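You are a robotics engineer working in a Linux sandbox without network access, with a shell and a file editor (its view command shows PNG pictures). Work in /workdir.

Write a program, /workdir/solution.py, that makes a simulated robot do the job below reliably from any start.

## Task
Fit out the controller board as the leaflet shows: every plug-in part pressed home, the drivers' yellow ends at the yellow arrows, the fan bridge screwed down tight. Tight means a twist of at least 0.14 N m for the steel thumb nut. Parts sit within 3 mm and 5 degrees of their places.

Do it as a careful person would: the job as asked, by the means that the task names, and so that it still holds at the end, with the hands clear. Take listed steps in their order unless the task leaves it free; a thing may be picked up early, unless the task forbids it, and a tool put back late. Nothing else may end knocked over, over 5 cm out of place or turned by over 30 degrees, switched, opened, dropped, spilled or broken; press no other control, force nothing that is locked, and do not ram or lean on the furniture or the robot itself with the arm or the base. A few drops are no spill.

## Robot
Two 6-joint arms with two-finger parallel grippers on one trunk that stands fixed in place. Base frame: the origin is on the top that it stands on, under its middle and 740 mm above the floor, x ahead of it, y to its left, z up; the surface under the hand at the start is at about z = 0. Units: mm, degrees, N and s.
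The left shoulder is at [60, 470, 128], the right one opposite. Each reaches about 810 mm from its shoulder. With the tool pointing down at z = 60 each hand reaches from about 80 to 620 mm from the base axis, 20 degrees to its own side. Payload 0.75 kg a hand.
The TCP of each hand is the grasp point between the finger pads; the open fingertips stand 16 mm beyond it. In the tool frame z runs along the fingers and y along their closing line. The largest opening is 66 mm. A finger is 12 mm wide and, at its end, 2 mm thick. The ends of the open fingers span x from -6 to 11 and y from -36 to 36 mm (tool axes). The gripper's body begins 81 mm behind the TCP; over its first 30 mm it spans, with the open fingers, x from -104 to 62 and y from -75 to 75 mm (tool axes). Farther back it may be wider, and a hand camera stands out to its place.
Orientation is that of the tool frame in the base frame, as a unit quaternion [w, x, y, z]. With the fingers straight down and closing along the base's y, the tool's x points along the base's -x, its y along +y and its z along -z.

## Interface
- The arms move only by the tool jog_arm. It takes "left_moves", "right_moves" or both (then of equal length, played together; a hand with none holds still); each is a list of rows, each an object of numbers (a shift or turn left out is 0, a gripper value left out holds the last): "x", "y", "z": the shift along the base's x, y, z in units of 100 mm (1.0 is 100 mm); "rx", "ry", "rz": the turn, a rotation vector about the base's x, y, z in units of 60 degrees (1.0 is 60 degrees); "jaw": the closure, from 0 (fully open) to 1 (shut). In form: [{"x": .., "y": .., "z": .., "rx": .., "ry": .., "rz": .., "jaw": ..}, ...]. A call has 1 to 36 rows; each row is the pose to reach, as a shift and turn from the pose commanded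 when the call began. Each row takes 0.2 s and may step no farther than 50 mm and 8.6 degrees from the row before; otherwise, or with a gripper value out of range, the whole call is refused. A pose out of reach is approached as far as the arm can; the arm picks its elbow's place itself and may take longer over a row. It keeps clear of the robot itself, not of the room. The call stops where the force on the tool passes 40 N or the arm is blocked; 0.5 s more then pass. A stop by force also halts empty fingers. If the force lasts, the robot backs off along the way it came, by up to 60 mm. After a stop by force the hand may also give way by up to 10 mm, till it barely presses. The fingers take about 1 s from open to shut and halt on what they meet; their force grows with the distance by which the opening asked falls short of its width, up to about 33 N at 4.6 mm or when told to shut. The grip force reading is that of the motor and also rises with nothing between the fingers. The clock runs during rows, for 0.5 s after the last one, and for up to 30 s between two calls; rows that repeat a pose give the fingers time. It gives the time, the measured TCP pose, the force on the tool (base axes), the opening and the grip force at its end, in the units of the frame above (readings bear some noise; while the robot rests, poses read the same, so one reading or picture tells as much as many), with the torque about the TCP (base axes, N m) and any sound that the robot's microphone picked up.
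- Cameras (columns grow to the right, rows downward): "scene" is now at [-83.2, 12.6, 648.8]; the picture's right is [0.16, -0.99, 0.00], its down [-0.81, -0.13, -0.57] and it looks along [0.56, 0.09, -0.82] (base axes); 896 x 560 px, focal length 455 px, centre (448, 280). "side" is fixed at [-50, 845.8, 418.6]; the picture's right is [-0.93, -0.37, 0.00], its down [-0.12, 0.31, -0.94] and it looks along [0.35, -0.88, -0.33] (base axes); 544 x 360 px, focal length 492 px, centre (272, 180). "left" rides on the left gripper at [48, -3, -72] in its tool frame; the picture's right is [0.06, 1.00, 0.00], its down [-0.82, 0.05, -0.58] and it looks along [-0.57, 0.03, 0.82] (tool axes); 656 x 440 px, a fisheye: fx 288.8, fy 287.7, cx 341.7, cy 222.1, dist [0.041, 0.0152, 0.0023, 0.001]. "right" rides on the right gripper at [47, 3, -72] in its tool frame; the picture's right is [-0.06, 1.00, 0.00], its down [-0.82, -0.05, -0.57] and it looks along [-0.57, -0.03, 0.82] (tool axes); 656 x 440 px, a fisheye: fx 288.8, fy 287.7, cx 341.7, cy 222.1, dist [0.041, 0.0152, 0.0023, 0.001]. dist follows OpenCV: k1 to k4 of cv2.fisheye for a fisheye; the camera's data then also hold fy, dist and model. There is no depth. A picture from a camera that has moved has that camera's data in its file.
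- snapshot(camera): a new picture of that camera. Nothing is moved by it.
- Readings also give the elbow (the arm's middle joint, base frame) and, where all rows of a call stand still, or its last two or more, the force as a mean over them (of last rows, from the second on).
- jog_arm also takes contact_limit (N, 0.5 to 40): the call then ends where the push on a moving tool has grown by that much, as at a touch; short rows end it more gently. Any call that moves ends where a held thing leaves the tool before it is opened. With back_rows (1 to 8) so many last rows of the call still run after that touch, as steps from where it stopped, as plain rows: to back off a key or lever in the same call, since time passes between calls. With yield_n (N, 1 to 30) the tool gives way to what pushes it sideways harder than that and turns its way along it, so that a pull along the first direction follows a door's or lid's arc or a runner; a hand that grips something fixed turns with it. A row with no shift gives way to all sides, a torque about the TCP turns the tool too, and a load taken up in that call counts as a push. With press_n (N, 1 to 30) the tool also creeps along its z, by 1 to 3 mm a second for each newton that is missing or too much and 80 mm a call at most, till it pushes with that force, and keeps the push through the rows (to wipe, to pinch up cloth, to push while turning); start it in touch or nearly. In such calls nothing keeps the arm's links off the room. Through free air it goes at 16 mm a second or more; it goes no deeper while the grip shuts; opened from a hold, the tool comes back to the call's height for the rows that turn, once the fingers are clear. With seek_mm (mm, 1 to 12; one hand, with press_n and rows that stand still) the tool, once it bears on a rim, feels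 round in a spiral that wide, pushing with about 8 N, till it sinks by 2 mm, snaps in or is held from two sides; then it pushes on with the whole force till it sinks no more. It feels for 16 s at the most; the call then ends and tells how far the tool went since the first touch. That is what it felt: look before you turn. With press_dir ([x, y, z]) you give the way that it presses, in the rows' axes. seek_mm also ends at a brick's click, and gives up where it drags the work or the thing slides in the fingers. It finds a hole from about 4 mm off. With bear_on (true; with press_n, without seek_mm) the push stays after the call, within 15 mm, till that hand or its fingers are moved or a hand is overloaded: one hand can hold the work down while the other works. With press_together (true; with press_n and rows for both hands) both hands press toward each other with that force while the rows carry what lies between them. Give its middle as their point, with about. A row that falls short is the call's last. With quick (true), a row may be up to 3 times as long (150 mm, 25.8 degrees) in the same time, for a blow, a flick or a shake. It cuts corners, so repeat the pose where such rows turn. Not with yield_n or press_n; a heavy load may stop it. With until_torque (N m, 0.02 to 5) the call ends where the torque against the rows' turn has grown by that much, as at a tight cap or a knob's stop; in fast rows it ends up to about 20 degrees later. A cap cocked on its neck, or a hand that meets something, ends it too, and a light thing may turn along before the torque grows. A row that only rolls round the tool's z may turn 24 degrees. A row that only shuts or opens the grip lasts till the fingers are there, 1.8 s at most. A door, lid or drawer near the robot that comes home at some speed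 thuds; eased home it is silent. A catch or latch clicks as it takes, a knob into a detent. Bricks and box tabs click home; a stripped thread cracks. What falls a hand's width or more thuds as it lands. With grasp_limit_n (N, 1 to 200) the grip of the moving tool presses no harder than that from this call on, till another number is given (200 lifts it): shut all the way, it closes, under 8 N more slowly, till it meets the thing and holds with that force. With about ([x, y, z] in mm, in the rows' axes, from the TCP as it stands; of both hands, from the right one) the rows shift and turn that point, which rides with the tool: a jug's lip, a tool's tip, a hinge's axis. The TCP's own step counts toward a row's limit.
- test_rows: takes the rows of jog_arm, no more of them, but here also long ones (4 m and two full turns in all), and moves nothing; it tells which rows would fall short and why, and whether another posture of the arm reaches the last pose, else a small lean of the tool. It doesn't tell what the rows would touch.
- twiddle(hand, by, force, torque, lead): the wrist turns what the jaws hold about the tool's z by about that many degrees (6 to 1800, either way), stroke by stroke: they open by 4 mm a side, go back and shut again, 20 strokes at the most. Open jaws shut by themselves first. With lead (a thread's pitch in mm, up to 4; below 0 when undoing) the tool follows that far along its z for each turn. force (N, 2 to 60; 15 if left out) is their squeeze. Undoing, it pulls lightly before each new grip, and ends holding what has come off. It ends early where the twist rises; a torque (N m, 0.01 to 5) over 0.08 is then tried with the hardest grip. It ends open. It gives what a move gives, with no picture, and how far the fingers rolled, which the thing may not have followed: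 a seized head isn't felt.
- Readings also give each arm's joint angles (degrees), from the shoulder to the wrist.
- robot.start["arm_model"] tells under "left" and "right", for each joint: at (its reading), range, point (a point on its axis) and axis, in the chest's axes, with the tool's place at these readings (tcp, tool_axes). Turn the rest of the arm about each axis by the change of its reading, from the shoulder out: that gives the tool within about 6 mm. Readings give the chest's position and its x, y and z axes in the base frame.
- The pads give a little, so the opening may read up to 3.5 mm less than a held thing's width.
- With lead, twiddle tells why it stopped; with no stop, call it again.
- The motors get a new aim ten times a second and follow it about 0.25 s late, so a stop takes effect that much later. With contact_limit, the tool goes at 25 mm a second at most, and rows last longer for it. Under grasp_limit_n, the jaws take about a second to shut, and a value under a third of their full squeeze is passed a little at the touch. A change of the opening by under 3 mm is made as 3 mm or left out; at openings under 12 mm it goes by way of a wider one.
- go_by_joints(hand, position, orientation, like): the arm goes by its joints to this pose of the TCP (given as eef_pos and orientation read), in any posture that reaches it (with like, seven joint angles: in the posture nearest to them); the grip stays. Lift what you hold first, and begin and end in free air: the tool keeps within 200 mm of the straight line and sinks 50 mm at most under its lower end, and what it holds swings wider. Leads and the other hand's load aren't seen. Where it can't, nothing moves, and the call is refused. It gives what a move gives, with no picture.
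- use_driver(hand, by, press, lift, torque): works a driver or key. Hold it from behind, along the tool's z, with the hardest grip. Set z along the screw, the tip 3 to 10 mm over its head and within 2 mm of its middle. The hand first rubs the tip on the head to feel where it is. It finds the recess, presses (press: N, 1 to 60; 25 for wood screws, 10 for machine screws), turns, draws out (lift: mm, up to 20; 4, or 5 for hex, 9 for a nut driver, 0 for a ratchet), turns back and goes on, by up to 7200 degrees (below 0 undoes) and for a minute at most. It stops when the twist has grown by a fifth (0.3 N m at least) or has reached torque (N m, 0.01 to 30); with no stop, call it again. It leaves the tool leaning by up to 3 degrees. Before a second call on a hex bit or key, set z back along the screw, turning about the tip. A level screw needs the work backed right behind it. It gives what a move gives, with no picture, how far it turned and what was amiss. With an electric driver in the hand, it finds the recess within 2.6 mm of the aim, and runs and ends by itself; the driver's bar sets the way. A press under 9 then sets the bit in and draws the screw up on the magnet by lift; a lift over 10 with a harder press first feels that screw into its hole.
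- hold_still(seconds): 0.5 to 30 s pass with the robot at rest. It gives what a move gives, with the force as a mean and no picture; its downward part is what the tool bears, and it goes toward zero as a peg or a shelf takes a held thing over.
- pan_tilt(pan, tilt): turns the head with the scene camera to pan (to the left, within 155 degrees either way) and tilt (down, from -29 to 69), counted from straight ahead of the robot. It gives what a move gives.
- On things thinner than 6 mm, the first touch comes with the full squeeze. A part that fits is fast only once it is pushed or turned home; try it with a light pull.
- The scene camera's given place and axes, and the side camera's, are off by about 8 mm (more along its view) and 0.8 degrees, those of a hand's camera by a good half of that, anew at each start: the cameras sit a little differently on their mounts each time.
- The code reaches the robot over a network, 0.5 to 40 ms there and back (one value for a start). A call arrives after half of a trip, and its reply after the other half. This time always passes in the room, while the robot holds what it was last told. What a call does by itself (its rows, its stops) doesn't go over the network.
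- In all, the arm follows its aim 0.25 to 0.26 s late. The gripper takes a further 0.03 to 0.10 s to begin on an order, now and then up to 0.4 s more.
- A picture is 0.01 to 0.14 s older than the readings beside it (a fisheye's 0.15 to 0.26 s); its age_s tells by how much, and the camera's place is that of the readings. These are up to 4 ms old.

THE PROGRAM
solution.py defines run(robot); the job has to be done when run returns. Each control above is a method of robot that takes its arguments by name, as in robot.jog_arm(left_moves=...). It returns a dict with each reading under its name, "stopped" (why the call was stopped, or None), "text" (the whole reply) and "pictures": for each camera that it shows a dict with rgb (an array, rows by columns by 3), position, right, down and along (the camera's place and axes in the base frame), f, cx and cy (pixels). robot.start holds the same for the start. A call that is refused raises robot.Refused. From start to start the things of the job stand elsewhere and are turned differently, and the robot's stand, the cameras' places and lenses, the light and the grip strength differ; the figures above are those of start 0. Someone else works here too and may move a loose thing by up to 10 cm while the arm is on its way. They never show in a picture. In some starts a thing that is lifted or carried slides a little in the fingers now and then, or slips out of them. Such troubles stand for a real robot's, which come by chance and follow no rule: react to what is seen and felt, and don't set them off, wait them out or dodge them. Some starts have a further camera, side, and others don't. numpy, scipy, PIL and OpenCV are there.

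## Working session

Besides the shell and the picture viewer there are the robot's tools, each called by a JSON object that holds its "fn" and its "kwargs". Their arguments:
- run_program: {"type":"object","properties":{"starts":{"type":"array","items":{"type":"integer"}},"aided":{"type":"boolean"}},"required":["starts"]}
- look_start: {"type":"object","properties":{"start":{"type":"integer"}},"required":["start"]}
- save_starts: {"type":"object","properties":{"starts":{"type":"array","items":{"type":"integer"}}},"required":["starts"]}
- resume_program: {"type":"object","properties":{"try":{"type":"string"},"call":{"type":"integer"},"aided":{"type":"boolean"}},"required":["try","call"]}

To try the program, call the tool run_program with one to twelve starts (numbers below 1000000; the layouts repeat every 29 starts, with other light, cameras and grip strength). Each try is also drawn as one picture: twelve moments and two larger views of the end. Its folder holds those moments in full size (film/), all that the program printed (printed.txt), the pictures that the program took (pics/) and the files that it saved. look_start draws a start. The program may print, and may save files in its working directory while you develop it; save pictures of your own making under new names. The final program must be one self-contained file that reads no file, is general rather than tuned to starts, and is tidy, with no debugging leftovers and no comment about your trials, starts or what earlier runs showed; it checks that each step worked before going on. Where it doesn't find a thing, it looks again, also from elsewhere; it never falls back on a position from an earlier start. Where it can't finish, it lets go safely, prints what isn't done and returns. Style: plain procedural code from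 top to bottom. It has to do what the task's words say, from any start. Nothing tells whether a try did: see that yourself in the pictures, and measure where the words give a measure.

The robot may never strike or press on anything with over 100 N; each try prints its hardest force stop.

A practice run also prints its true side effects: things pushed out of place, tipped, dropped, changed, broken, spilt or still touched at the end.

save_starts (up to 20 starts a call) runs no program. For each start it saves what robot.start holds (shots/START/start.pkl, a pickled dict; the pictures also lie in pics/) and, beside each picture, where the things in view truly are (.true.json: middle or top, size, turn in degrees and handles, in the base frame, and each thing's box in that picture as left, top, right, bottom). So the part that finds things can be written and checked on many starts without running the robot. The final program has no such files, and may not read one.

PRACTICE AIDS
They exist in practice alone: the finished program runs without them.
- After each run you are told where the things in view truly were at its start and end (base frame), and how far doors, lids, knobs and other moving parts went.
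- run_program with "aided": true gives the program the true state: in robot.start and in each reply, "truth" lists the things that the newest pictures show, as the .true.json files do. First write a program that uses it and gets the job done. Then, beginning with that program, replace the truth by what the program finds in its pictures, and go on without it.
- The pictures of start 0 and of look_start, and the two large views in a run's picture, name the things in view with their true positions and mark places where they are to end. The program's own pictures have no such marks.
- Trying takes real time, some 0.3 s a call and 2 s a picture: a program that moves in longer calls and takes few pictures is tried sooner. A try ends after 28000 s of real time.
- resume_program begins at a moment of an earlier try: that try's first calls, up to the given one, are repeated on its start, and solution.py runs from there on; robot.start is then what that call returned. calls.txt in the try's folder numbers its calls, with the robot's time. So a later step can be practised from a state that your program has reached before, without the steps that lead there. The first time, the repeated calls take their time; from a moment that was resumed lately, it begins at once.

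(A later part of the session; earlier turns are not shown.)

```bash
cd /workdir; cat lg.sh; for s in 0 2 6 7; do echo == $s; grep -n "===\|done\|EXC\|failed\|no plan\|SLIP\|REFUSED\|no way\|nowhere" runs/029_start$s/log.txt | grep -v CHECKPOINT | awk '{ $1=$1; print }' | cut -c1-100 | grep -v "===" | uniq | tr '\n' ';' | cut -c1-2500; echo; done
```

```text
#!/bin/bash
# short log: lg.sh run [grep -v pattern]
cut -c1-400 runs/$1/log.txt | grep -v "^CHECK" | sed -e 's/stopped in row \([0-9]*\) ([a-z]* hand)/row \1/' -e 's/the force on the tool changed by as much as was asked; the commanded pose now lies on the row.s line, as far along as the tool got/CONTACT/' -e 's/it sank and bears again, or is held from two sides; the commanded pose is now the measured one/SANK/' -e 's/np.float64(\([-0-9.]*\))/\1/g' -e 's/  */ /g' | grep -v "${2:-zzzz}" | cut -c1-${3:-170}
== 0
53:309/230/43 done 0 driver True rss 312;105:531/395/56 done 1 driver True rss 312;109:543/405/57 no plan;130:REFUSED go_by_joints it found no way there; nothing moved;160:781/573/71 done 2 driver True rss 312;164:792/582/73 no plan;167:804/591/74 no plan;170:816/600/76 no plan;173:827/609/78 no plan;176:838/618/79 no plan;179:850/627/81 no plan;182:861/636/82 no plan;185:872/645/84 no plan;188:884/654/85 no plan;191:895/663/87 no plan;194:907/672/88 no plan;197:918/681/90 no plan;200:930/690/92 no plan;203:941/699/93 no plan;206:952/708/95 no plan;209:964/717/96 no plan;211:964/717/96 done 3 driver False rss 312;262:1155/853/107 done 4 blue fuse True rss 312;326:1412/1030/125 done 5 red fuse True rss 312;396:1690/1224/139 done 6 relay True rss 312;476:2108/1537/168 put failed;477:2108/1537/168 SLIPPED OUT [262.58 87.91 60.66];478:EXC Traceback (most recent call last):;502:2124/1551/170 done 7 memory stick False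 rss 312;511:REFUSED go_by_joints it found no way there; nothing moved;514:2177/1588/177 handover failed;528:REFUSED go_by_joints it found no way there; nothing moved;559:2374/1725/186 done 8 green plug True rss 312;577:2644/1892/318 done 9 orange plug False rss 312;586:2697/1925/328 take failed;622:2834/2029/337 done 10 black plug True rss 312;647:2892/2079/342 done 11 bridge True rss 312;679:3200/2237/347 done 12 nut True rss 312;708:3460/2380/352 done 13 nut True rss 312;

== 2
34:201/145/37 done 0 driver True rss 312;80:364/258/44 done 1 driver True rss 312;119:517/366/52 done 2 driver True rss 312;164:686/501/65 done 3 driver True rss 313;210:865/636/78 done 4 blue fuse True rss 313;256:1051/775/90 done 5 red fuse True rss 313;269:1105/816/96 handover failed;317:1849/1457/265 done 6 relay False rss 325;350:1987/1547/271 done 7 memory stick True rss 325;359:REFUSED go_by_joints it found no way there; nothing moved;386:2130/1651/279 done 8 green plug True rss 325;424:2276/1756/291 done 9 orange plug True rss 325;440:REFUSED go_by_joints it found no way there; nothing moved;474:2506/1930/313 done 10 black plug True rss 325;516:2590/1999/320 done 11 bridge True rss 325;546:2853/2138/325 done 12 nut True rss 325;576:3113/2288/329 done 13 nut True rss 325;

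== 6
46:267/206/43 done 0 driver True rss 311;60:359/282/54 no way to hover right;61:359/282/54 take failed;63:378/293/56 no plan;71:REFUSED go_by_joints it found no way there; nothing moved;101:527/400/65 done 1 driver True rss 311;106:545/415/70 no way to hover right;107:545/415/70 take failed;109:562/426/72 no plan;113:581/440/77 no way to hover right;114:581/440/77 take failed;116:598/451/79 no plan;120:618/466/84 no way to hover right;121:618/466/84 take failed;123:636/477/87 no plan;127:655/491/91 no way to hover right;128:655/491/91 take failed;130:672/502/94 no plan;134:691/516/98 no way to hover right;135:691/516/98 take failed;137:708/527/101 no plan;141:728/542/106 no way to hover right;142:728/542/106 take failed;144:745/553/109 no plan;183:926/681/121 done 2 driver False rss 311;216:1051/768/128 done 3 driver True rss 311;255:1203/879/137 done 4 blue fuse True rss 311;293:1351/989/146 done 5 red fuse True rss 311;356:1605/1164/159 done 6 relay True rss 311;389:1725/1253/165 done 7 memory stick True rss 311;397:1764/1282/170 take failed;433:1921/1399/180 done 8 green plug True rss 311;471:2051/1496/192 done 9 orange plug True rss 311;509:2195/1603/208 done 10 black plug True rss 311;534:2263/1660/212 done 11 bridge True rss 311;563:2509/1796/216 done 12 nut True rss 311;596:2765/1939/225 done 13 nut True rss 311;

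== 7
47:271/203/46 done 0 driver True rss 307;69:REFUSED go_by_joints it found no way there; nothing moved;94:474/346/60 done 1 driver True rss 307;139:656/487/74 done 2 driver True rss 307;161:REFUSED go_by_joints it found no way there; nothing moved;198:917/668/90 done 3 driver True rss 307;244:1113/809/105 done 4 blue fuse True rss 307;289:1302/947/119 done 5 red fuse True rss 307;298:REFUSED go_by_joints it found no way there; nothing moved;336:1488/1082/129 done 6 relay True rss 307;344:1524/1109/132 take failed;374:1641/1193/138 done 7 memory stick True rss 307;412:1795/1304/152 done 8 green plug True rss 307;421:1831/1329/159 take failed;435:2108/1583/211 take failed;454:2385/1829/255 take failed;455:2385/1829/255 done 9 orange plug False rss 320;464:REFUSED go_by_joints it found no way there; nothing moved;472:2475/1889/269 take failed;509:2626/1995/284 done 10 black plug True rss 320;522:2660/2023/288 put failed;523:2660/2023/288 SLIPPED OUT [311.28 173.51 116.51];545:3225/2557/399 done 11 bridge False rss 320;575:3486/2700/407 done 12 nut True rss 320;
```

```bash
cd /workdir && cat src/l_plan.py src/i_room.py
```

```text
# ---------------------------------------------------------------- planning how a part gets to its place

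HALF_TURN = pose(turn_about(Z, 180))
STANDOFF = 50


def opening_for(widths, spare):
    return np.maximum(widths + spare, 12.5)


def slants(tools):
    return np.degrees(np.arccos(np.clip(-tools[..., 2, 2], -1, 1)))


def reach_room(arm, tools):
    """The least room of the joints at these poses, a little back from them and a little over them."""
    stations = np.array([tools, tools @ shift(0, 0, -STANDOFF), shift(0, 0, 30) @ tools])
    return joint_room(arm, joints_to(arm, stations, UPRIGHT_WRIST)).min(0)


def finger_room(maps, tools, gaps):
    """The margin that the fingers keep from things at these poses and on their way in."""
    points = finger_points(gaps)
    return np.minimum(side_room(maps, carry_each(tools, points)), side_room(maps, carry_each(tools @ shift(0, 0, -9), points[:, ::3])))


def body_headroom(maps, tools):
    """How far the hand's body stays over things at these poses, and over a wide margin round them on its way there."""
    return np.minimum(headroom(maps[2], carry_each(tools, BODY_SKIN)),
                      headroom(maps[-1], carry_each(tools @ shift(0, 0, -STANDOFF), BODY_SKIN)) - 4)


def usable_grips(arm, maps, places, grips, steepest):
    """The grips that a hand can take or leave among the things, with how far it may open there and what each is worth."""
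    tools = places @ grips.tools
    grips = Record(**{**vars(grips), "at": tools, "room": reach_room(arm, tools)})
    grips = select(grips, (slants(tools) < steepest) & (grips.room > 2))
    grips = select(grips, in_batches(functools.partial(body_headroom, maps), 200, grips.at) > 4)
    rooms = [in_batches(functools.partial(finger_room, maps), 100, grips.at, opening_for(grips.widths, spare) if spare else grips.widths)
             for spare in (0, 3.4, 6, 9)]
    rooms = np.minimum.accumulate(rooms)[1:]
    margins = np.minimum(rooms, np.array([[1.4], [2.7], [4.2]])) + np.array([[0], [0.01], [0.02]])
    grips.margins = margins.max(0)
    grips.openings = opening_for(grips.widths, np.array([3.4, 6, 9])[margins.argmax(0)])
    grips.worths = grips.holds + 0.3 * np.sqrt(np.abs(grips.margins) / 3) * np.where(grips.margins > 0, 1, -2) \
        - 0.003 * slants(grips.at) - 0.3 * np.maximum(0, 1 - grips.room / 12)
    for tool in arm.failures:
        grips.worths -= 0.25 * (norm(grips.at[:, :3, 3] - tool[:3, 3], axis=1) < 7) * (np.sum(grips.at[:, :3, :3] * tool[:3, :3], (1, 2)) > 2.8)
    return select(grips, np.argsort(-grips.worths)[:np.sum(grips.margins > -1)])


def fitting_grips(job, maps, kind, goals):
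    """The grips with which the left hand can bring a part home, each with the pose that the part then has."""
    grips = turning_grips() if kind == "nut" else grips_of(kind)
    grips = select(grips, (slants(grips.tools) < 31) & (grips.holds > 0.55))
    goals = goals[::4] if kind == "nut" else goals
    grips = Record(**{name: np.concatenate([column] * len(goals)) for name, column in vars(grips).items()},
                   goals=np.repeat(goals, len(grips.tools), 0))
    grips = usable_grips(job.arms["left"], maps, grips.goals, grips, 32)
    tips = carry_each(grips.tools, TIP[None])[:, 0]
    across = np.abs(grips.tools[:, 1 if kind in ("driver", "bridge") else 0, 1]) < 0.5
    grips.worths += - 0.012 * slants(grips.tools) - 0.1 * np.maximum(0, 3 - tips[:, 2])
    if kind == "nut":
        grips.worths += 0.003 * np.minimum(grips.room, 60)
    else:
        grips.worths -= 0.2 * across + 0.03 * norm(tips[:, :2] - (kind == "driver") * np.array([2, 0]), axis=1)
    return select(grips, np.argsort(-grips.worths)[:np.sum(grips.margins > 0)])


def direct_plan(job, maps, thing, finals):
    """The best grip with which the left hand takes a part as it lies and brings it home, or None."""
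    finals = Record(**vars(finals), index=np.arange(len(finals.worths)))
    picks = usable_grips(job.arms["left"], maps, thing.pose, finals, 55)
    if len(picks.worths):
        totals = picks.worths + finals.worths[picks.index]
        best = totals.argmax()
        return Record(worth=totals[best], arm=job.arms["left"], pick=select(picks, best), aside=False)


@functools.cache
def meeting_poses():
    turns = Rotation.random(2500, np.random.default_rng(5)).as_matrix()
    places = [(x, y, z) for x, y in ((210, -10), (280, -10)) for z in (115, 150, 190)]
    return np.array([pose(turn, place) for place in places for turn in turns])


def meeting_places(job, maps, giver, taker):
    """The best poses of a part at which the right hand, with one grip, can pass it to the left one, with another."""
    places, costs = meeting_poses(), meeting_poses()[:, 2, 3] * 0.003
    for arm, grip in ((job.arms["right"], giver), (job.arms["left"], taker)):
        tools = places @ grip
        keep = (tools[:, 2, 2] < 0.3) & (tools[:, 1, 2] * np.sign(arm.shoulder[1]) < 0.3)
        places, costs, tools = places[keep], costs[keep], tools[keep]
        room = reach_room(arm, tools)
        costs = costs + 0.03 * np.maximum(0, 30 - room) + 0.3 * (tools @ arm.mount)[:, 2, 2]
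        places, costs = places[room > 8], costs[room > 8]
    clear = np.min([in_batches(lambda tools: hand_headroom(maps, tools, 30), 300, places @ grip @ shift(0, 0, back))
                    for grip in (giver, taker) for back in (0, -STANDOFF)], 0)
    return places[np.argsort(costs + 9 * (clear < 15))[:min(4, np.sum(clear >= 15))]]


def takers_for(giver, width, finals):
    """The final grips that leave room for the fingers of another grip, each worth less the nearer it comes to them."""
    finals = select(finals, finals.tools[:, :3, 2] @ giver[:3, 2] < 0.3)
    if len(finals.worths):
        apart = np.minimum(*(hands_apart(giver, width, finals.tools, gaps) for gaps in (finals.widths, opening_for(finals.widths, 6))))
        finals.worths = finals.worths - 0.2 * np.maximum(0, 3.5 - apart)
        finals = select(finals, apart > 0.8)
    if len(finals.worths):
        apart = bodies_apart(giver, finals.tools)
        finals.worths = finals.worths - 0.015 * np.maximum(0, 32 - apart)
        finals = select(finals, np.argsort(-finals.worths + 9 * (apart < 16))[:np.sum(apart >= 16)])
    return finals


def distinct(grips, count):
    return select(grips, np.sort(np.unique(grips.tools.round(1), axis=0, return_index=True)[1])[:count])


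def handover_plan(job, maps, thing, finals):
    """The best grip for the right hand to take a part with, so that the left one can take it over; or None."""
    picks = usable_grips(job.arms["right"], maps, thing.pose, grips_of(thing.kind), 50)
    finals, pairs = distinct(finals, 160), []
    for index in range(min(len(picks.worths), 500)):
        pick, leading = select(picks, index), max((pair[0] for pair in pairs), default=-9)
        takers = takers_for(pick.tools, pick.widths, select(finals, pick.worths + finals.worths > leading - 0.03))
        if len(takers.worths):
            pairs.append((pick.worths + takers.worths[0], pick, takers.tools[0]))
    for worth, pick, taker in sorted(pairs, key=lambda pair: -pair[0])[:12]:
        if len(meeting_places(job, maps, pick.tools, taker)):
            return Record(worth=worth - 0.35, arm=job.arms["right"], pick=pick, aside=False)


def moving_plan(job, maps, thing):
    """The best grip of either hand for carrying a part to a free spot, or None."""
    plans = []
    for arm in job.arms.values():
        picks = usable_grips(arm, maps, thing.pose, grips_of(thing.kind), 55)
        if len(picks.worths):
            plans.append(Record(worth=picks.worths[0], arm=arm, pick=select(picks, 0), aside=True))
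    return max(plans, key=lambda plan: plan.worth, default=None)


def resting_places(job, arm, maps):
    """Poses in which the part in a hand can be laid on a free spot that both hands reach, the best first."""
    held, spots = arm.held, np.array([(x, y, 0) for x in range(100, 380, 12) for y in range(-80, 130, 12)], float)
    taken = (maps[0] > 0.5).astype(np.uint8)
    room = cv2.distanceTransform(1 - taken, cv2.DIST_L2, 5)[tuple((spots[:, :2] - MAP_CORNER).astype(int).T)]
    far = np.max([norm(spots - one.shoulder * [1, 1, 0], axis=1) for one in job.arms.values()], 0)
    costs = 0.04 * np.maximum(0, 42 - room) + 0.012 * np.maximum(0, far - 510) + 0.02 * np.maximum(0, 175 - norm(spots, axis=1))
    order = np.argsort(costs + 9 * (room < held.shape.radius + 4))[:12]
    flats = FLAT_TURNS[4:5] if held.kind == "bridge" else FLAT_TURNS
    turns = np.array([turn_about(Z, yaw) @ flat for flat in flats for yaw in range(0, 360, 30)])
    lifts = -lowest_points(held.kind, turns, np.zeros((len(turns), 3)))
    places = np.array([pose(turn, spot + lift * Z - turn @ held.shape.middle) for spot in spots[order] for turn, lift in zip(turns, lifts)])
    tools = places @ inverse(held.in_hand)
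    sunk = np.maximum(0, 0.5 - carry_each(tools, finger_points(held.width + 8, 50))[..., 2].min(1))
    costs = np.repeat(costs[order], len(turns)) + 0.004 * slants(tools) + 0.3 * sunk + 0.02 * np.maximum(0, 20 - reach_room(arm, tools)) \
        + 0.1 * np.tile(lifts, len(order)) / held.shape.radius + (0.3 if "fuse" in held.kind else -0.6) * (places[:, 2, 2] > 0.9)
    places[:, 2, 3] += sunk
    tools[:, 2, 3] += sunk
    fit = (reach_room(arm, tools) > 2) & (sunk < 5) & (body_headroom(maps, tools) > 6)
    fit &= headroom(maps[2], carry_each(tools, finger_points(held.width + 10)[::3])) > -0.5
    return places[fit][np.argsort(costs[fit])[:5]]


# ---------------------------------------------------------------- the room that a hand needs and has

MAP_CORNER, MAP_SIZE = np.array([-150, -450]), (900, 1200)
MARGINS = (0.6, 1.5, 3, 12)
STRAY_HEIGHT = 22
BODY = planes_of([box((-104, 66), (-76, 76), (-200, -81), "finger"), box((-50, 50), (-50, 50), (-300, -200), "finger")])


def skin(solids, spacing):
    """Points on the sides of solids, in rings that lie closer where a solid is narrow."""
    points = []
    for solid in solids:
        share, length = 0, norm(solid.upper[0] - solid.lower[0])
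        while share < 1:
            ring = solid.lower + share * (solid.upper - solid.lower)
            step = spacing * np.clip(norm(ring[2] - ring[0]) / 25, 0.45, 1.2)
            for a, b in zip(ring, np.roll(ring, -1, 0)):
                points += list(np.linspace(a, b, int(norm(b - a) / step) + 1, endpoint=False))
            share += step / length
    return np.array(points)


FINGER_SKIN = skin(finger_solids(1), 4.5)
BODY_SKIN = np.array([(x, y, z) for x in np.linspace(-104, 66, 10) for y in np.linspace(-76, 76, 9)
                      for z in np.linspace(-81, -200, 6) if z == -81 or abs(y) == 76 or x in (-104, 66)]
                     + [(x, y, z) for x in (-45, 45) for y in (-45, 45) for z in (-230, -260, -295)])


def finger_points(gaps, reach=100):
    """Points on both fingers, up to reach behind the tips, in the tool's frame for each opening."""
    points = FINGER_SKIN[FINGER_SKIN[:, 2] > TIP[2] - reach] + np.multiply.outer(np.asarray(gaps) / 2, Y)[..., None, :]
    return np.concatenate([points, points * [1, -1, 1]], -2)


def carry_each(poses, points):
    return points @ np.swapaxes(poses[..., :3, :3], -1, -2) + poses[..., None, :3, 3]


def relief(things):
    """Maps of how high things stand, one mm a cell, widened by each of the margins. The widest allows for stray parts."""
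    heights = np.zeros(MAP_SIZE, np.float32)
    for thing in things:
        for solid, planes in zip(thing.shape.firm, thing.shape.bulk.planes):
            corners = carry(thing.pose, np.r_[solid.lower, solid.upper])[:, :2] - MAP_CORNER
            low = np.clip(np.floor(corners.min(0)), 0, MAP_SIZE).astype(int)
            high = np.clip(np.ceil(corners.max(0)) + 1, 0, MAP_SIZE).astype(int)
            normals = planes[:, :3] @ thing.pose[:3, :3].T
            rises = np.where(np.abs(normals[:, 2]) < 1e-4, 1e-4, normals[:, 2])
            cells = np.moveaxis(np.mgrid[low[0]:high[0], low[1]:high[1]], 0, 2) + MAP_CORNER
            levels = (planes[:, 3] + normals @ thing.pose[:3, 3] - cells @ normals[:, :2].T) / rises
            top, bottom = levels[..., rises > 0].min(2), levels[..., rises < 0].max(2)
            window = heights[low[0]:high[0], low[1]:high[1]]
            np.maximum(window, np.where(top >= bottom, top, 0), out=window)
    discs = [(np.hypot(*np.mgrid[-int(m) - 1:int(m) + 2, -int(m) - 1:int(m) + 2]) <= m + 0.45).astype(np.uint8) for m in MARGINS]
    maps = [cv2.dilate(heights, disc) for disc in discs]
    return [*maps[:-1], np.maximum(maps[-1], STRAY_HEIGHT)]


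def headroom(heights, points):
    """How far the lowest of each set of points lies over a map of heights."""
    cells = np.clip(np.rint(points[..., :2] - MAP_CORNER).astype(np.int32), 0, np.array(MAP_SIZE) - 1)
    return (points[..., 2] - heights[cells[..., 0], cells[..., 1]]).min(-1)


def side_room(maps, points):
    """The widest margin that each set of points keeps from things; below zero by as much as it sinks into them."""
    room = np.minimum(headroom(maps[0], points) - 0.7, 0)
    for margin, heights in zip(MARGINS[:3], maps):
        room = np.where(headroom(heights, points) >= 0.7, margin, room)
    return room


def hand_headroom(maps, tools, gap, carried=np.zeros((0, 3))):
    """How far a hand, and points that it carries, stay over things and a wide margin round them."""
    return headroom(maps[-1], carry_each(tools, np.r_[finger_points(gap)[::5], BODY_SKIN, carried]))


def hands_apart(tool, gap, tools, gaps, reach=45):
    """How far the fingers of hands at some poses stay from those of another hand, up to reach behind their tips."""
    relative = inverse(tool) @ tools
    rooms = []
    for points, width in ((carry_each(relative, finger_points(gaps, reach)), gap),
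                          (carry_each(inverse(relative), finger_points(gap, reach)), np.reshape(gaps, (-1, 1)))):
        points[..., 1] = np.abs(points[..., 1]) - width / 2
        rooms.append(clearance(FINGERS[1].bulk, points.reshape(-1, 3)).reshape(len(tools), -1).min(1))
    return np.minimum(*rooms)


def bodies_apart(tool, tools):
    """How far hands at some poses stay from the body of another hand, and it from theirs."""
    points = np.r_[BODY_SKIN, finger_points(30)[::9]]
    return np.minimum(*(clearance(BODY, carry_each(relative, points).reshape(-1, 3)).reshape(len(tools), -1).min(1)
                        for relative in (inverse(tool) @ tools, inverse(tools) @ tool)))


# ---------------------------------------------------------------- ways to grip a part

# The blocks by which each kind of part may be pinched, as ranges of x, y and z.
GRIP_BLOCKS = {"driver": [((-4.5, 9.4), (-6.35, 6.35), (4.05, 17)), ((-10.2, 10.2), (-7.6, 7.6), (0, 4.05))],
               "red fuse": [((-2.4, 2.4), (-9.5, 9.5), (0, 12.2))], "blue fuse": [((-2.4, 2.4), (-9.5, 9.5), (0, 12.2))],
               "relay": [((-7.6, 7.6), (-11.5, 11.5), (0, 24.8))], "memory stick": [((-4, 4), (-8.3, 8.3), (0.8, 33.8))],
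               "nut": [((-9.8, 9.8), (-9.8, 9.8), (4, 13.1))], "bridge": [((-19.6, 19.6), (-19.6, 19.6), (6, 21))],
               **{name: [((-5.9, 5.9), (-width / 2, width / 2), (0, 13.9)), ((-3.2, 3.2), (0.4 - width / 2, width / 2 - 0.4), (-8.1, 0))]
                  for name, width in PLUG_WIDTHS.items()}}
# The blocks by which some may be pinched from end to end, where their sides cannot be got at.
END_BLOCKS = {"red fuse": ((-2.3, 2.3), (-5.5, 5.5), (-6.8, 12.2)), "blue fuse": ((-2.3, 2.3), (-5.5, 5.5), (-6.8, 12.2)),
              **{name: ((-3.2, 3.2), (0.4 - width / 2, width / 2 - 0.4), (-8.1, 13.9)) for name, width in PLUG_WIDTHS.items()}}
PAD = np.array([(x, 0, TIP[2] - depth) for depth in (0, 1.4, 2.8, 4.2, 5.6) for x in TIP[0] + np.linspace(-4.5, 4.5, 10)])


def select(record, index):
    return Record(**{name: column[index] for name, column in vars(record).items()})


def room_on_part(shape, tools, widths):
    """How far the fingers stay from sinking into the part that they pinch, there and on their way in."""
    points = finger_points(widths, 22)[:, ::2] * [1.15, 1, 1] - [0.5, 0, 0]
    points = np.concatenate([points + back * Z for back in (1, -5, -11)], 1)
    return clearance(shape.bulk, carry_each(tools, points).reshape(-1, 3)).reshape(len(tools), -1).min(1)


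@functools.cache
def grips_of(kind):
    """Tool poses in a part's frame at which the fingertips can pinch it, with its width there and how well it is held."""
    tools, widths, holds = [], [], []
    pinches = [(ranges, closing) for ranges in GRIP_BLOCKS[kind] for closing in (0, 1)]
    for ranges, closing in pinches + [(ranges, 2) for name, ranges in END_BLOCKS.items() if name == kind]:
        face, across = np.array(ranges, float), np.delete(np.arange(3), closing)
        if kind == "nut":
            face[across[0]] = -2.6, 2.6
        spots = np.tile(face.mean(1), (49, 1))
        spots[:, across] = np.reshape(np.meshgrid(*np.linspace(face[across, 0] + 0.8, face[across, 1] - 0.8, 7).T), (2, -1)).T
        for angle, side in itertools.product(range(0, 360, 15), (1, -1)):
            approach = turn_about(np.eye(3)[closing], angle) @ -np.eye(3)[across[1]]
            turn = frame(approach, np.cross(side * np.eye(3)[closing], approach))
            pads = spots[:, None] + (PAD - TIP) @ turn.T
            inside = np.clip(np.minimum(pads - face[:, 0], face[:, 1] - pads)[..., across].min(2) + 0.5, 0, 1)
            tips = inside.reshape(49, 5, 10)[:, 0] * inside.reshape(49, 5, 10)[:, 2]
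            lever = np.abs(tips @ (PAD[:10, 0] - TIP[0])) / (tips.sum(1) + 1e-6)
            for index in np.nonzero(tips.sum(1) > 3)[0]:
                tools.append(pose(turn, spots[index] - turn @ TIP))
                widths.append(np.ptp(face[closing]))
                holds.append(np.sqrt(inside[index].mean()) - 0.08 * lever[index] - 0.25 * (closing == 2))
    grips = Record(tools=np.array(tools), widths=np.array(widths), holds=np.array(holds))
    grips = select(grips, in_batches(functools.partial(room_on_part, SHAPES[kind]), 200, grips.tools, grips.widths) > -0.2)
    if kind == "nut":
        turns = np.array([pose(turn_about(Z, angle)) for angle in (0, 30, 60)])
        grips = Record(tools=(turns[:, None] @ grips.tools).reshape(-1, 4, 4), widths=np.tile(grips.widths, 3), holds=np.tile(grips.holds, 3))
    return grips


def turning_grips():
    """Grips with a nut's axis on the tool's axis, so that the wrist can turn it."""
    heights = np.tile([5.0, 6.5, 8.0], 24)
    tools = [pose(turn_about(Z, 15 * (k // 3)) @ frame(-Z, X), (0, 0, height + TIP[2])) for k, height in enumerate(heights)]
    return Record(tools=np.array(tools), widths=np.full(72, 19.6), holds=1.3 - heights / 14)
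```

```bash
cd /workdir && sed -n 397,503p runs/029_start0/log.txt | grep -v "reach \|^CHECK\|probe" | cut -c1-210 | sed -e 's/  */ /g'
```

```text
1690/1224/139 === task 7 memory stick 
1702/1235/140 inspect memory stick trust 0.04 met 0.33 ok #123
1716/1247/142 search near [338. -69. 27.] [('memory stick', '0.21', 'true [349.0, -62.0, 28.0] yaw -74.0 tilt 0, off [ 15.4 220.8 -13.7] tilt 62')] 
1727/1257/143 inspect memory stick trust 0.04 met 0.40 true [349.0, -62.0, 28.0] yaw -74.0 tilt 0, off [ 9.9 229.4 -4. ] tilt 151 #124
1744/1272/145 search near [353. 152. 14.] [('memory stick', '0.26', 'ok')] 
1761/1285/146 inspect memory stick trust 0.03 met 0.32 ok #125
1774/1297/149 search near [338. -69. 28.] [('memory stick', '0.21', 'true [349.0, -62.0, 28.0] yaw -74.0 tilt 0, off [ 15.3 221. -13.9] tilt 62')] 
1786/1307/150 inspect memory stick trust 0.02 met 0.35 true [349.0, -62.0, 28.0] yaw -74.0 tilt 0, off [ 7.9 227.3 -5.1] tilt 167 #126
1803/1322/152 search near [353. 152. 14.] [('memory stick', '0.25', 'ok')] 
1820/1335/153 inspect memory stick trust 0.03 met 0.30 ok #127
1833/1347/156 search near [338. -69. 28.] [('memory stick', '0.09', 'ok')] 
1846/1356/157 inspect memory stick trust 0.05 met 0.36 ok #128
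1846/1356/157 plan left worth 2.33 hold 1.00 margin 3.0 slant 16 width 8.0 up [ 0.06 -0.01 1. ] 
1864/1369/158 at grip [ 1.2 -0.18 0.95] gap 17.2 F [-3.1, 6.6, -1.0] 
1865/1370/158 shut 6.9 of 8.0 
1882/1384/159 held left met 1.06 trust 0.30 gap 6.9 moved [-0.3 0.4 1.6 -1.5 -1.1 -2. ] true [263.0, 23.0, 127.0] yaw -24.0 tilt 43, off [-0.8 -1. -0.9] tilt 43 #131
1882/1384/159 goal slant 14 room 3.0 
1893/1392/160 lined 13.6 [ 0.6 -1.8 2.16] 0.3 deg fix [-0.7 0.5 -1.2 0.3 0.3 0.1] 
1900/1398/160 lined 10.799999999999999 [ 0.22 -0.33 -0.18] 0.3 deg fix [-0.1 0.1 -0.2 -0. 0. -0. ] 
1903/1399/160 lowered to 5.6 [ 1.07 -0.59 7.99] F [0.3, -0.6, 2.4] 
1918/1400/160 stop left stopped in row 10 (left hand): it sank and bears again, or is held from two sides; the commanded pose is now the measured one [0.4, 0.3, 9.1] 
1919/1401/160 sought [ 1.37 -1.13 3.79] 
1919/1402/160 looked [ 0.82 -1.44 4.05] 
1922/1403/160 push 8 [ 1.07 -1.36 3.52] F [1.6, -0.7, 17.8] gap 6.9 
1925/1404/160 push 17 [ 0.67 -1.05 3.16] F [1.4, -6.1, 18.3] gap 6.9 
1928/1405/160 push 26 [0.37 0.24 2.44] F [1.2, -8.7, 21.2] gap 6.9 
1928/1407/160 pushed [ 0.36 -0. 2.86] 
1931/1408/160 lifted out [1.16 0.66 6.14] F [2.0, -1.9, -4.8] gap 6.9 
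1947/1422/161 held left met 1.16 trust 0.35 gap 6.9 moved [-0.9 -0.2 -0.6 0.5 -1.7 0.8] true [263.0, 22.0, 130.0] yaw -23.0 tilt 43, off [ 0.1 -0.8 -0.8] tilt 43 #136
1947/1422/161 goal slant 12 room 3.0 
1953/1427/161 lined 13.6 [-0.62 -0.03 -0.41] 0.1 deg fix [ 0. -0.1 -1.3 0.1 0.2 -0.1] 
1960/1433/161 lined 10.799999999999999 [ 0.32 -0.25 0.1 ] 0.1 deg fix [-0.2 -0. -0.1 -0.1 0. 0. ] 
1963/1434/161 lowered to 5.6 [ 0.78 -0.99 8.14] F [0.6, -0.8, 0.2] 
1977/1435/161 stop left stopped in row 10 (left hand): it sank and bears again, or is held from two sides; the commanded pose is now the measured one [1.0, -0.2, -1.3] 
1978/1436/161 sought [ 0.98 -1.07 3.91] 
1978/1437/162 looked [ 0.46 -1.29 3.9 ] 
1981/1438/162 push 8 [ 0.43 -1.43 3.65] F [-0.3, -2.2, 10.1] gap 6.9 
1984/1439/162 push 17 [ 0.28 -1.27 3.41] F [0.6, -5.8, 17.3] gap 6.9 
1986/1440/162 push 26 [0.25 0.67 2.34] F [4.1, -10.7, 23.9] gap 6.9 
1987/1442/162 pushed [0.16 0.95 2.79] 
1992/1446/162 left true [279.0, 101.0, 38.0] yaw -92.0 tilt 3, off [-0.4 -1.3 -4.4] tilt 0 
2003/1454/162 press 4 [ 0.23 -1.35 4.22] F [0.2, -1.3, 12.6] 
2005/1455/162 press 16.8 [-1.2 -1.23 3.83] F [2.0, -5.4, 22.9] 
2008/1456/162 press 28 [-3.08 0.47 3.4 ] F [1.0, -4.3, 27.8] 
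2009/1458/162 eased 3.7 [-3.41 0.07 3.87] F [1.2, -1.0, 2.9] 
2021/1469/163 inspect memory stick trust 0.36 met 1.09 ok #141
2021/1470/163 SEAT memory stick felt 3.7 aside 1.4 up 3.3 turn 3.5 true [278.0, 101.0, 38.0] yaw -90.0 tilt 5, off [-0.4 0.2 -1.1] tilt 4 
2032/1478/163 press 4 [ 0.23 -0.51 3.66] F [1.9, -1.8, 14.7] 
2035/1479/163 press 18.599999999999998 [-0.88 1.12 2.95] F [0.4, -3.2, 22.0] 
2038/1480/163 press 31 [-1.29 1.56 2.36] F [3.1, -4.9, 28.4] 
2039/1482/164 eased 2.7 [-1.21 1.82 2.83] F [2.9, -3.7, 2.7] 
2052/1493/164 inspect memory stick trust 0.41 met 1.25 ok #142
2052/1494/164 SEAT memory stick felt 2.7 aside 1.0 up 2.5 turn 5.7 true [278.0, 101.0, 37.0] yaw -90.0 tilt 6, off [-0.5 0.2 -0.9] tilt 6 
2062/1501/165 press 4 [ 1.04 -0.62 2.87] F [1.3, -0.6, 12.5] 
2065/1502/165 press 20.4 [ 0.56 -0.49 2.22] F [4.6, -6.5, 25.7] 
2068/1503/165 press 34 [ 0.28 -0.62 2.1 ] F [4.9, -9.8, 30.4] 
2068/1505/165 eased 2.5 [0.31 0.07 2.62] F [-0.3, 0.4, 0.6] 
2082/1516/166 inspect memory stick trust 0.44 met 1.36 ok #143
2082/1517/166 SEAT memory stick felt 2.5 aside 0.8 up 1.7 turn 5.4 true [278.0, 101.0, 36.0] yaw -90.0 tilt 5, off [-0.3 0. -0.7] tilt 5 
2092/1526/167 inspect memory stick trust 0.41 met 1.26 ok #144
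2092/1526/168 plan left worth 2.59 hold 1.00 margin 3.0 slant 5 width 8.0 up [ 0.06 -0.06 1. ] 
2103/1534/168 at grip [-0.32 0.1 0.22] gap 17.5 F [0.4, -1.3, -1.2] 
2104/1535/168 shut 6.9 of 8.0 
2108/1537/168 swing stopped left stopped (left hand): the force on the tool passed its limit at 48 N (the readings are from after the stop); the commanded pose is now the measured one 
2108/1537/168 put failed 
2108/1537/168 SLIPPED OUT [262.58 87.91 60.66] 
EXC Traceback (most recent call last):
 File "solution.py", line 13, in run
 try: ok=do_task(job,kind,goals)
 ~~~~~~~^^^^^^^^^^^^^^^^
 File "/workdir/src/o_run.py", line 103, in do_task
 fetch(job, kind, goals)
 ~~~~~^^^^^^^^^^^^^^^^^^
 File "/workdir/src/o_run.py", line 51, in fetch
 search_near(job, kind, point)
 ~~~~~~~~~~~^^^^^^^^^^^^^^^^^^
 File "/workdir/src/m_act.py", line 56, in search_near
 found = find_parts(job, views, [kind]) if len(views) > 1 else []
 ~~~~~~~~~~^^^^^^^^^^^^^^^^^^^^
 File "/workdir/src/k_find.py", line 205, in find_parts
 guesses.append(fit_part(stick.kind, centre_of(stick), best_views(views, centre_of(stick), 4), known + found, [stick.pose]))
 ~~~~~~~~^^^^^^^^^^^^^^^^^^^^^^^^^^^^^^^^^^^^^^^^^^^^^^^^^^^^^^^^^^^^^^^^^^^^^^^^^^^^^^^^^^^^^^^^^^^^^^^^^^^
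 File "/workdir/src/f_search.py", line 239, in fit_part
 return judged(kind, guesses or likely_poses(kind, patches, centre), views, known, patches)
 File "/workdir/src/f_search.py", line 229, in judged
 colour = exact_score(thing, patches)
 File "/workdir/src/f_search.py", line 220, in exact_score
 return total / len(patches)
 ~~~~~~^~~~~~~~~~~~~~
ZeroDivisionError: division by zero
2124/1551/170 done 7 memory stick False rss 312 
```

```bash
cd /workdir && sed -n 560,578p runs/029_start0/log.txt | cut -c1-250 | sed -e 's/  */ /g'; echo; sed -n 257,317p runs/029_start2/log.txt | cut -c1-250 | sed -e 's/  */ /g' | head -42
```

```text
CHECKPOINT 1725 task 9
2374/1725/186 === task 9 orange plug 
2395/1739/195 search near [73. 31. 6.] [('orange plug', '0.63', 'ok')] 
2414/1751/203 search near [73. 31. 6.] [('orange plug', '0.63', 'ok')] 
2427/1760/211 search near [73. 31. 6.] [('orange plug', '0.69', 'true [85.0, 38.0, 6.0] yaw -32.0 tilt 90, off [-1.1 -0.1 6.6] tilt 85')] 
2440/1769/220 search near [73. 31. 13.] [('orange plug', '0.68', 'true [85.0, 38.0, 6.0] yaw -32.0 tilt 90, off [-1. -0.2 6.2] tilt 85')] 
2462/1781/228 search near [73. 31. 12.] [('orange plug', '0.60', 'ok')] 
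2474/1790/237 search near [73. 31. 6.] [('orange plug', '0.68', 'true [85.0, 38.0, 6.0] yaw -32.0 tilt 90, off [-1.1 -0. 6.2] tilt 85')] 
2488/1799/245 search near [73. 31. 12.] [('orange plug', '0.69', 'true [85.0, 38.0, 6.0] yaw -32.0 tilt 90, off [-0.8 0.1 3.4] tilt 88')] 
2510/1811/253 search near [73. 31. 9.] [('orange plug', '0.60', 'ok')] 
2530/1823/262 search near [73. 31. 6.] [('orange plug', '0.64', 'ok')] 
2550/1835/271 search near [73. 31. 6.] [('orange plug', '0.61', 'ok')] 
2570/1847/280 search near [73. 31. 6.] [('orange plug', '0.64', 'ok')] 
2590/1859/288 search near [73. 31. 6.] [('orange plug', '0.61', 'ok')] 
2609/1871/297 search near [73. 31. 6.] [('orange plug', '0.62', 'ok')] 
2622/1880/306 search near [73. 31. 6.] [('orange plug', '0.68', 'true [85.0, 38.0, 6.0] yaw -32.0 tilt 90, off [-0.6 -0.2 5.1] tilt 86')] 
2637/1889/315 search near [73. 31. 11.] [('orange plug', '0.68', 'true [85.0, 38.0, 6.0] yaw -32.0 tilt 90, off [-1. -0.1 6.4] tilt 85')] 
2644/1892/318 done 9 orange plug False rss 312 
CHECKPOINT 1892 task 10

CHECKPOINT 775 task 6
1051/775/90 === task 6 relay 
1062/785/91 inspect relay trust 0.61 met 0.86 ok #78
1062/785/93 plan right worth 2.21 hold 1.00 margin 3.0 slant 15 width 23.0 up [-1. 0. -0.] 
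1071/789/93 reach right 11 met 0.89 [-0. -0.2 -0.9 -0.1 0. -0.1] fix [ 0.3 0. -0.4 -0. 0.2 0. ] #79
1073/791/93 reach right 0 met 0.88 [-0. -0.2 -1.2 0.5 -0.4 -0.1] fix [ 0.5 0.2 0.2 -0.1 0.1 0.1] #80
1079/795/93 at grip [-0.07 0.6 0.04] gap 31.8 F [0.2, -0.5, -0.1] 
1080/796/93 shut 21.8 of 23.0 
1086/800/95 meeting [210. -10. 115.] slants 27.0 78.0 worth 1.30 hold 1.00 
1091/806/95 held right met 0.63 trust 0.30 gap 21.8 moved [ 0.7 -0. -0.7 -0.5 -0.3 -0.1] true [208.0, -5.0, 114.0] yaw -147.0 tilt 79, off [ 0.1 -0.2 -0.3] tilt 79 #81
1091/807/96 reach left 11 met 0.37 [ 0.4 -0.1 0.2 -0.4 0.3 -0.3] fix [ 0.6 0.6 -0.4 -0.3 0.1 -0.1] #82
1098/812/96 reach left 0 met 0.17 [ 0.3 -0.7 0.5 0.2 -0.2 -0. ] fix [-0. -0.2 -0.3 -0.1 -0. -0.1] #83
1105/816/96 handover failed 
1111/821/96 lay down [176.22 56.68 7.45] up [-1. 0. 0.] slant 15 [-1.97 -1. 0.5 ] 
1127/835/98 inspect relay trust 0.55 met 0.80 ok #84
1127/835/99 plan right worth 2.25 hold 1.00 margin 3.0 slant 1 width 23.0 up [-1. -0.01 -0.01] 
1136/840/100 reach right 11 met 0.83 [-0. 0.1 -0.3 -0. 0. -0.1] fix [ 0. -0.3 -0.1 -0.3 0.1 -0. ] #85
1142/845/100 reach right 0 met 0.74 [ 0. -0. -0.3 -0.4 0.4 -0. ] fix [-0. 0.2 -0.1 -0.1 0.2 -0. ] #86
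1146/847/100 at grip [0.38 0.21 0.25] gap 31.8 F [0.3, 2.4, -0.4] 
1146/848/100 shut 21.8 of 23.0 
1155/853/102 meeting [280. -10. 115.] slants 70.0 20.0 worth 1.30 hold 1.00 
1158/858/103 held right met 0.72 trust 0.34 gap 21.8 moved [ 0.6 -0.1 0.9 0.3 3.3 -0.2] true [283.0, -9.0, 125.0] yaw -171.0 tilt 19, off [-0.3 0. -0.2] tilt 17 #87
1158/859/103 reach left 11 met 0.77 [-0.1 -0.5 -0.1 0. 0.1 0.3] fix [ 0.5 0.5 0.3 -0.1 0.1 0.1] #88
1162/862/103 reach left 0 met 0.46 [ 0.3 0.1 1.2 -1.2 0.1 -0.3] fix [ 0.2 0.4 -0.2 -0.1 0. 0.1] #89
1164/863/103 at grip [-0.05 -0.11 0.52] gap 21.0 F [-0.7, 1.2, 0.0] 
1165/864/103 shut 14.4 of 15.2 
1189/882/104 held left met 0.68 trust 0.28 gap 14.4 moved [-1.3 0.5 1.3 -0.8 -0. 0.5] true [253.0, 8.0, 121.0] yaw -15.0 tilt 41, off [-0.3 0. -0.5] tilt 41 #90
1189/882/104 goal slant 1 room 3.0 
1192/885/104 probe 0.42 -> 0.49 [ 0.5 -0.2 -1.2 -0.5 -0.2 0.8] #91
1195/887/104 lined 11.9 [ 0.09 0.21 -0.27] 0.4 deg fix [ 0.1 -0.6 0.4 -0.1 0. -0.1] 
1195/888/104 probe 0.57 -> 0.61 [ 0.2 -0.1 -0.7 -0.3 -0.5 0.1] #92
1202/893/105 lined 9.1 [ 0.15 -0.06 0.29] 0.1 deg fix [-0.3 -0.3 -0. -0.1 0.1 0.1] 
CHECKPOINT 893 lined relay
1204/894/105 lowered to 3.9 [ 0.4 -0.87 6.65] F [-0.7, 0.2, 0.9] 
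1222/895/105 stop left None [3.2, 1.8, 15.4] 
1222/896/105 sought [ 0.46 -1.1 3.56] 
1222/897/105 probe 0.41 -> 0.64 [-0.4 -0.2 -0.8 0.2 -2. -0.3] #93
1222/897/105 looked [0.48 0.39 3.22] 
1225/898/105 push 8 [ 1.06 -0.63 3.32] F [-1.2, 1.9, 11.5] gap 14.4 
1228/899/105 push 17 [ 1.01 -0.6 3.23] F [-0.6, 1.4, 17.9] gap 14.4 
1231/900/105 push 26 [ 1.06 -0.65 2.63] F [2.9, -3.0, 19.8] gap 14.4 
1231/902/105 probe 0.41 -> 0.62 [-0.2 -0.3 -1.1 0.1 -2. 0. ] #94
```

```bash
cd /workdir && sed -n 298,317p runs/029_start2/log.txt | cut -c1-250 | sed -e 's/  */ /g'; echo; sed -n 413,455p runs/029_start7/log.txt | cut -c1-200 | sed -e 's/  */ /g' | head -30;  sed -n 510,545p runs/029_start7/log.txt | cut -c1-200 | sed -e 's/  */ /g' | head -24
```

```text
1231/902/105 probe 0.41 -> 0.62 [-0.2 -0.3 -1.1 0.1 -2. 0. ] #94
1231/902/105 pushed [0.52 0.35 2.55] 
1234/903/105 lifted out [ 0.85 -0.7 5.27] F [2.1, -4.1, -7.5] gap 14.4 
1238/907/105 left true [284.0, 149.0, 36.0] yaw -89.0 tilt 17, off [-5.3 -1.2 -5.7] tilt 0 
1248/915/105 press 4 [-0.79 1.42 -2.74] F [0.1, -0.4, 2.6] 
1249/917/105 eased -2.8 [-0.87 2.8 -2.84] F [0.7, -1.0, -0.4] 
1260/928/106 inspect relay trust -0.00 met 0.24 true [285.0, 149.0, 36.0] yaw -89.0 tilt 22, off [ 3.4 -0.4 6.1] tilt 169 #95
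1274/940/109 search near [276. 150. 30.] [('relay', '0.03', 'true [285.0, 149.0, 36.0] yaw -89.0 tilt 22, off [ -6.6 90.7 -26. ] tilt 89')] 
1287/950/110 inspect relay trust 0.02 met 0.32 true [285.0, 149.0, 36.0] yaw -89.0 tilt 22, off [ -8.8 90.7 -30.4] tilt 81 #96
1300/962/112 search near [276. 242. 10.] [] 
1351/1017/129 stock [('driver', np.float64(0.48), 'ok'), ('driver', np.float64(0.46), 'ok'), ('driver', np.float64(0.43), 'ok'), ('driver', np.float64(0.56), 'ok'), ('blue fuse', np.float64(0.09), 'ok'), ('red fuse', np.float64(0.21), 'ok'), ('orange
1413/1072/148 stock [('driver', np.float64(0.48), 'ok'), ('driver', np.float64(0.46), 'ok'), ('driver', np.float64(0.43), 'ok'), ('driver', np.float64(0.56), 'ok'), ('blue fuse', np.float64(0.09), 'ok'), ('red fuse', np.float64(0.21), 'ok'), ('green 
1476/1127/165 stock [('driver', np.float64(0.48), 'ok'), ('driver', np.float64(0.46), 'ok'), ('driver', np.float64(0.43), 'ok'), ('driver', np.float64(0.56), 'ok'), ('blue fuse', np.float64(0.09), 'ok'), ('red fuse', np.float64(0.21), 'ok'), ('orange
1539/1182/181 stock [('driver', np.float64(0.48), 'ok'), ('driver', np.float64(0.46), 'ok'), ('driver', np.float64(0.43), 'ok'), ('driver', np.float64(0.56), 'ok'), ('blue fuse', np.float64(0.09), 'ok'), ('red fuse', np.float64(0.21), 'ok'), ('green 
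1600/1237/198 stock [('driver', np.float64(0.48), 'ok'), ('driver', np.float64(0.46), 'ok'), ('driver', np.float64(0.43), 'ok'), ('driver', np.float64(0.56), 'ok'), ('blue fuse', np.float64(0.09), 'ok'), ('red fuse', np.float64(0.21), 'ok'), ('green 
1662/1292/214 stock [('driver', np.float64(0.48), 'ok'), ('driver', np.float64(0.46), 'ok'), ('driver', np.float64(0.43), 'ok'), ('driver', np.float64(0.56), 'ok'), ('blue fuse', np.float64(0.09), 'ok'), ('red fuse', np.float64(0.21), 'ok'), ('green 
1724/1347/231 stock [('driver', np.float64(0.48), 'ok'), ('driver', np.float64(0.46), 'ok'), ('driver', np.float64(0.43), 'ok'), ('driver', np.float64(0.56), 'ok'), ('blue fuse', np.float64(0.09), 'ok'), ('red fuse', np.float64(0.21), 'ok'), ('orange
1787/1402/247 stock [('driver', np.float64(0.48), 'ok'), ('driver', np.float64(0.46), 'ok'), ('driver', np.float64(0.43), 'ok'), ('driver', np.float64(0.56), 'ok'), ('blue fuse', np.float64(0.09), 'ok'), ('red fuse', np.float64(0.21), 'ok'), ('green 
1849/1457/265 stock [('driver', np.float64(0.48), 'ok'), ('driver', np.float64(0.46), 'ok'), ('driver', np.float64(0.43), 'ok'), ('driver', np.float64(0.56), 'ok'), ('blue fuse', np.float64(0.09), 'ok'), ('red fuse', np.float64(0.21), 'ok'), ('green 
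1849/1457/265 done 6 relay False rss 325 

CHECKPOINT 1304 task 9
1795/1304/152 === task 9 orange plug 
1804/1313/153 inspect orange plug trust 0.38 met 0.63 ok #132
1804/1313/158 plan right worth 1.91 hold 0.66 margin 3.0 slant 0 width 14.2 up [ 1. -0. 0.] 
1814/1316/158 reach right 11 met 0.67 [ 0. 0.1 -0. -0.1 0.1 0.1] fix [ 0.2 0. -0.3 0.1 -0.1 0.1] #133
1820/1321/159 reach right 0 met 0.31 [-0.3 0.9 0.1 -0.5 -0.2 0.6] fix [-0.1 -0.3 0.1 -0. -0.1 0. ] #134
1826/1325/159 at grip [ 0.19 0.46 -0.96] gap 23.2 F [-0.5, -0.9, -0.8] 
1827/1326/159 shut 1.2 of 14.2 
1831/1329/159 take failed 
1839/1338/160 inspect orange plug trust -0.03 met 0.11 true [221.0, -102.0, 6.0] yaw 158.0 tilt 90, off [68.1 7.6 6. ] tilt 173 #135
1852/1350/161 search near [281. -89. 6.] [] 
1904/1407/175 stock [('driver', np.float64(0.47), 'ok'), ('driver', np.float64(0.48), 'ok'), ('driver', np.float64(0.47), 'ok'), ('driver', np.float64(0.44), 'ok'), ('blue fuse', np.float64(0.09), 'ok
1962/1462/187 stock [('driver', np.float64(0.47), 'ok'), ('driver', np.float64(0.48), 'ok'), ('driver', np.float64(0.47), 'ok'), ('driver', np.float64(0.44), 'ok'), ('blue fuse', np.float64(0.09), 'ok
1982/1472/188 inspect orange plug trust -0.03 met 0.20 true [221.0, -102.0, 6.0] yaw 158.0 tilt 90, off [1. 4.3 5.6] tilt 173 #136
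1995/1484/189 search near [ 212. -101. 10.] [('orange plug', '0.04', 'true [221.0, -102.0, 6.0] yaw 158.0 tilt 90, off [-0.7 -0.3 2.2] tilt 94')] 
2007/1494/190 inspect orange plug trust -0.04 met 0.17 true [221.0, -102.0, 6.0] yaw 158.0 tilt 90, off [-0.6 3.6 6.1] tilt 167 #137
2020/1506/192 search near [213. -99. 8.] [] 
2072/1563/206 stock [('driver', np.float64(0.47), 'ok'), ('driver', np.float64(0.48), 'ok'), ('driver', np.float64(0.47), 'ok'), ('driver', np.float64(0.44), 'ok'), ('blue fuse', np.float64(0.09), 'ok
2092/1573/207 inspect orange plug trust 0.19 met 0.55 ok #138
2092/1573/210 plan right worth 1.84 hold 0.94 margin 3.0 slant 14 width 15.0 up [ 1. 0.01 -0.02] 
2099/1576/210 reach right 11 met 0.31 [ 0. -0.1 0.2 -0.5 0.1 -0.2] fix [ 0.2 -0.2 -0.2 0.1 0.1 0.1] #139
2104/1581/211 reach right 0 met 0.20 [-0.2 0.9 0.6 -0.5 0.3 -0. ] fix [ 0.5 -0.1 -0.3 0.1 -0. 0.1] #140
2108/1583/211 take failed 
2118/1594/211 inspect orange plug trust 0.05 met 0.44 ok #141
2130/1606/213 search near [213. -98. 7.] [] 
2183/1663/227 stock [('driver', np.float64(0.47), 'ok'), ('driver', np.float64(0.48), 'ok'), ('driver', np.float64(0.47), 'ok'), ('driver', np.float64(0.44), 'ok'), ('blue fuse', np.float64(0.09), 'ok
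2203/1672/228 inspect orange plug trust -0.01 met 0.22 true [220.0, -100.0, 6.0] yaw 158.0 tilt 90, off [-0.7 4.1 5.6] tilt 170 #142
2216/1684/230 search near [215. -91. 14.] [('orange plug', '0.03', 'true [220.0, -100.0, 6.0] yaw 158.0 tilt 90, off [2. 3.2 8.9] tilt 166')] 
2228/1693/231 inspect orange plug trust -0.02 met 0.22 true [220.0, -100.0, 6.0] yaw 158.0 tilt 90, off [1.5 5. 5.6] tilt 173 #143
2241/1705/232 search near [214. -93. 15.] [] 
CHECKPOINT 1995 task 11
2626/1995/284 === task 11 bridge 
2637/2004/285 inspect bridge trust 0.17 met 0.47 ok #167
2637/2004/287 plan left worth 2.60 hold 1.00 margin 3.0 slant 0 width 39.2 up [ 0. -0. 1.] 
2642/2007/287 reach left 11 met 0.53 [ 0.7 -0. -0.5 -0.1 -0.5 0.2] fix [ 0.3 -0.3 -0.1 -0.1 0.1 0.1] #168
2648/2012/287 reach left 0 met 0.54 [ 0.7 0. -0.4 -0.1 -0.3 0.3] fix [ 0.4 -0.1 -0.1 -0.1 0.1 0. ] #169
2654/2016/287 at grip [ 1.28 1.2 -0.13] gap 48.0 F [1.5, -1.5, -0.4] 
2655/2017/287 shut 39.2 of 39.2 
2657/2019/287 held bridge met 0.48 gap 39.2 moved [-0.1 0.1 -0.4 0. -0.1 -0.2] #170
2657/2019/287 goal slant 0 room 3.0 
2659/2020/288 swing stopped left stopped (left hand): the held thing left the tool; the commanded pose is now the measured one 
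2660/2023/288 held bridge met 0.19 gap 0.0 moved [-0.1 0.2 -2.6 -1.1 -4.4 -1.1] #171
2660/2023/288 put failed 
2660/2023/288 SLIPPED OUT [311.28 173.51 116.51] 
2676/2037/289 search near [311. 174. 117.] [] 
2724/2092/301 stock [('driver', np.float64(0.47), 'ok'), ('driver', np.float64(0.48), 'ok'), ('driver', np.float64(0.47), 'ok'), ('driver', np.float64(0.44), 'ok'), ('blue fuse', np.float64(0.09), 'ok
2741/2101/301 inspect bridge trust -0.09 met 0.21 true [357.0, 188.0, 29.0] yaw -93.0 tilt 4, off [151.8 282.4 -18.7] tilt 1 #172
2757/2116/303 search near [553. 544. 20.] [] 
2805/2171/315 stock [('driver', np.float64(0.47), 'ok'), ('driver', np.float64(0.48), 'ok'), ('driver', np.float64(0.47), 'ok'), ('driver', np.float64(0.44), 'ok'), ('blue fuse', np.float64(0.09), 'ok
2825/2182/316 inspect bridge trust -0.18 met 0.12 true [357.0, 188.0, 29.0] yaw -93.0 tilt 4, off [155. 267.8 -18.7] tilt 7 #173
2840/2196/318 search near [531. 535. 21.] [] 
2890/2251/332 stock [('driver', np.float64(0.47), 'ok'), ('driver', np.float64(0.48), 'ok'), ('driver', np.float64(0.47), 'ok'), ('driver', np.float64(0.44), 'ok'), ('blue fuse', np.float64(0.09), 'ok
2910/2261/333 inspect bridge trust -0.13 met 0.17 true [357.0, 188.0, 29.0] yaw -93.0 tilt 4, off [153.6 294.9 -8.9] tilt 10 #174
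2917/2268/334 search near [563. 511. 17.] [] 
```

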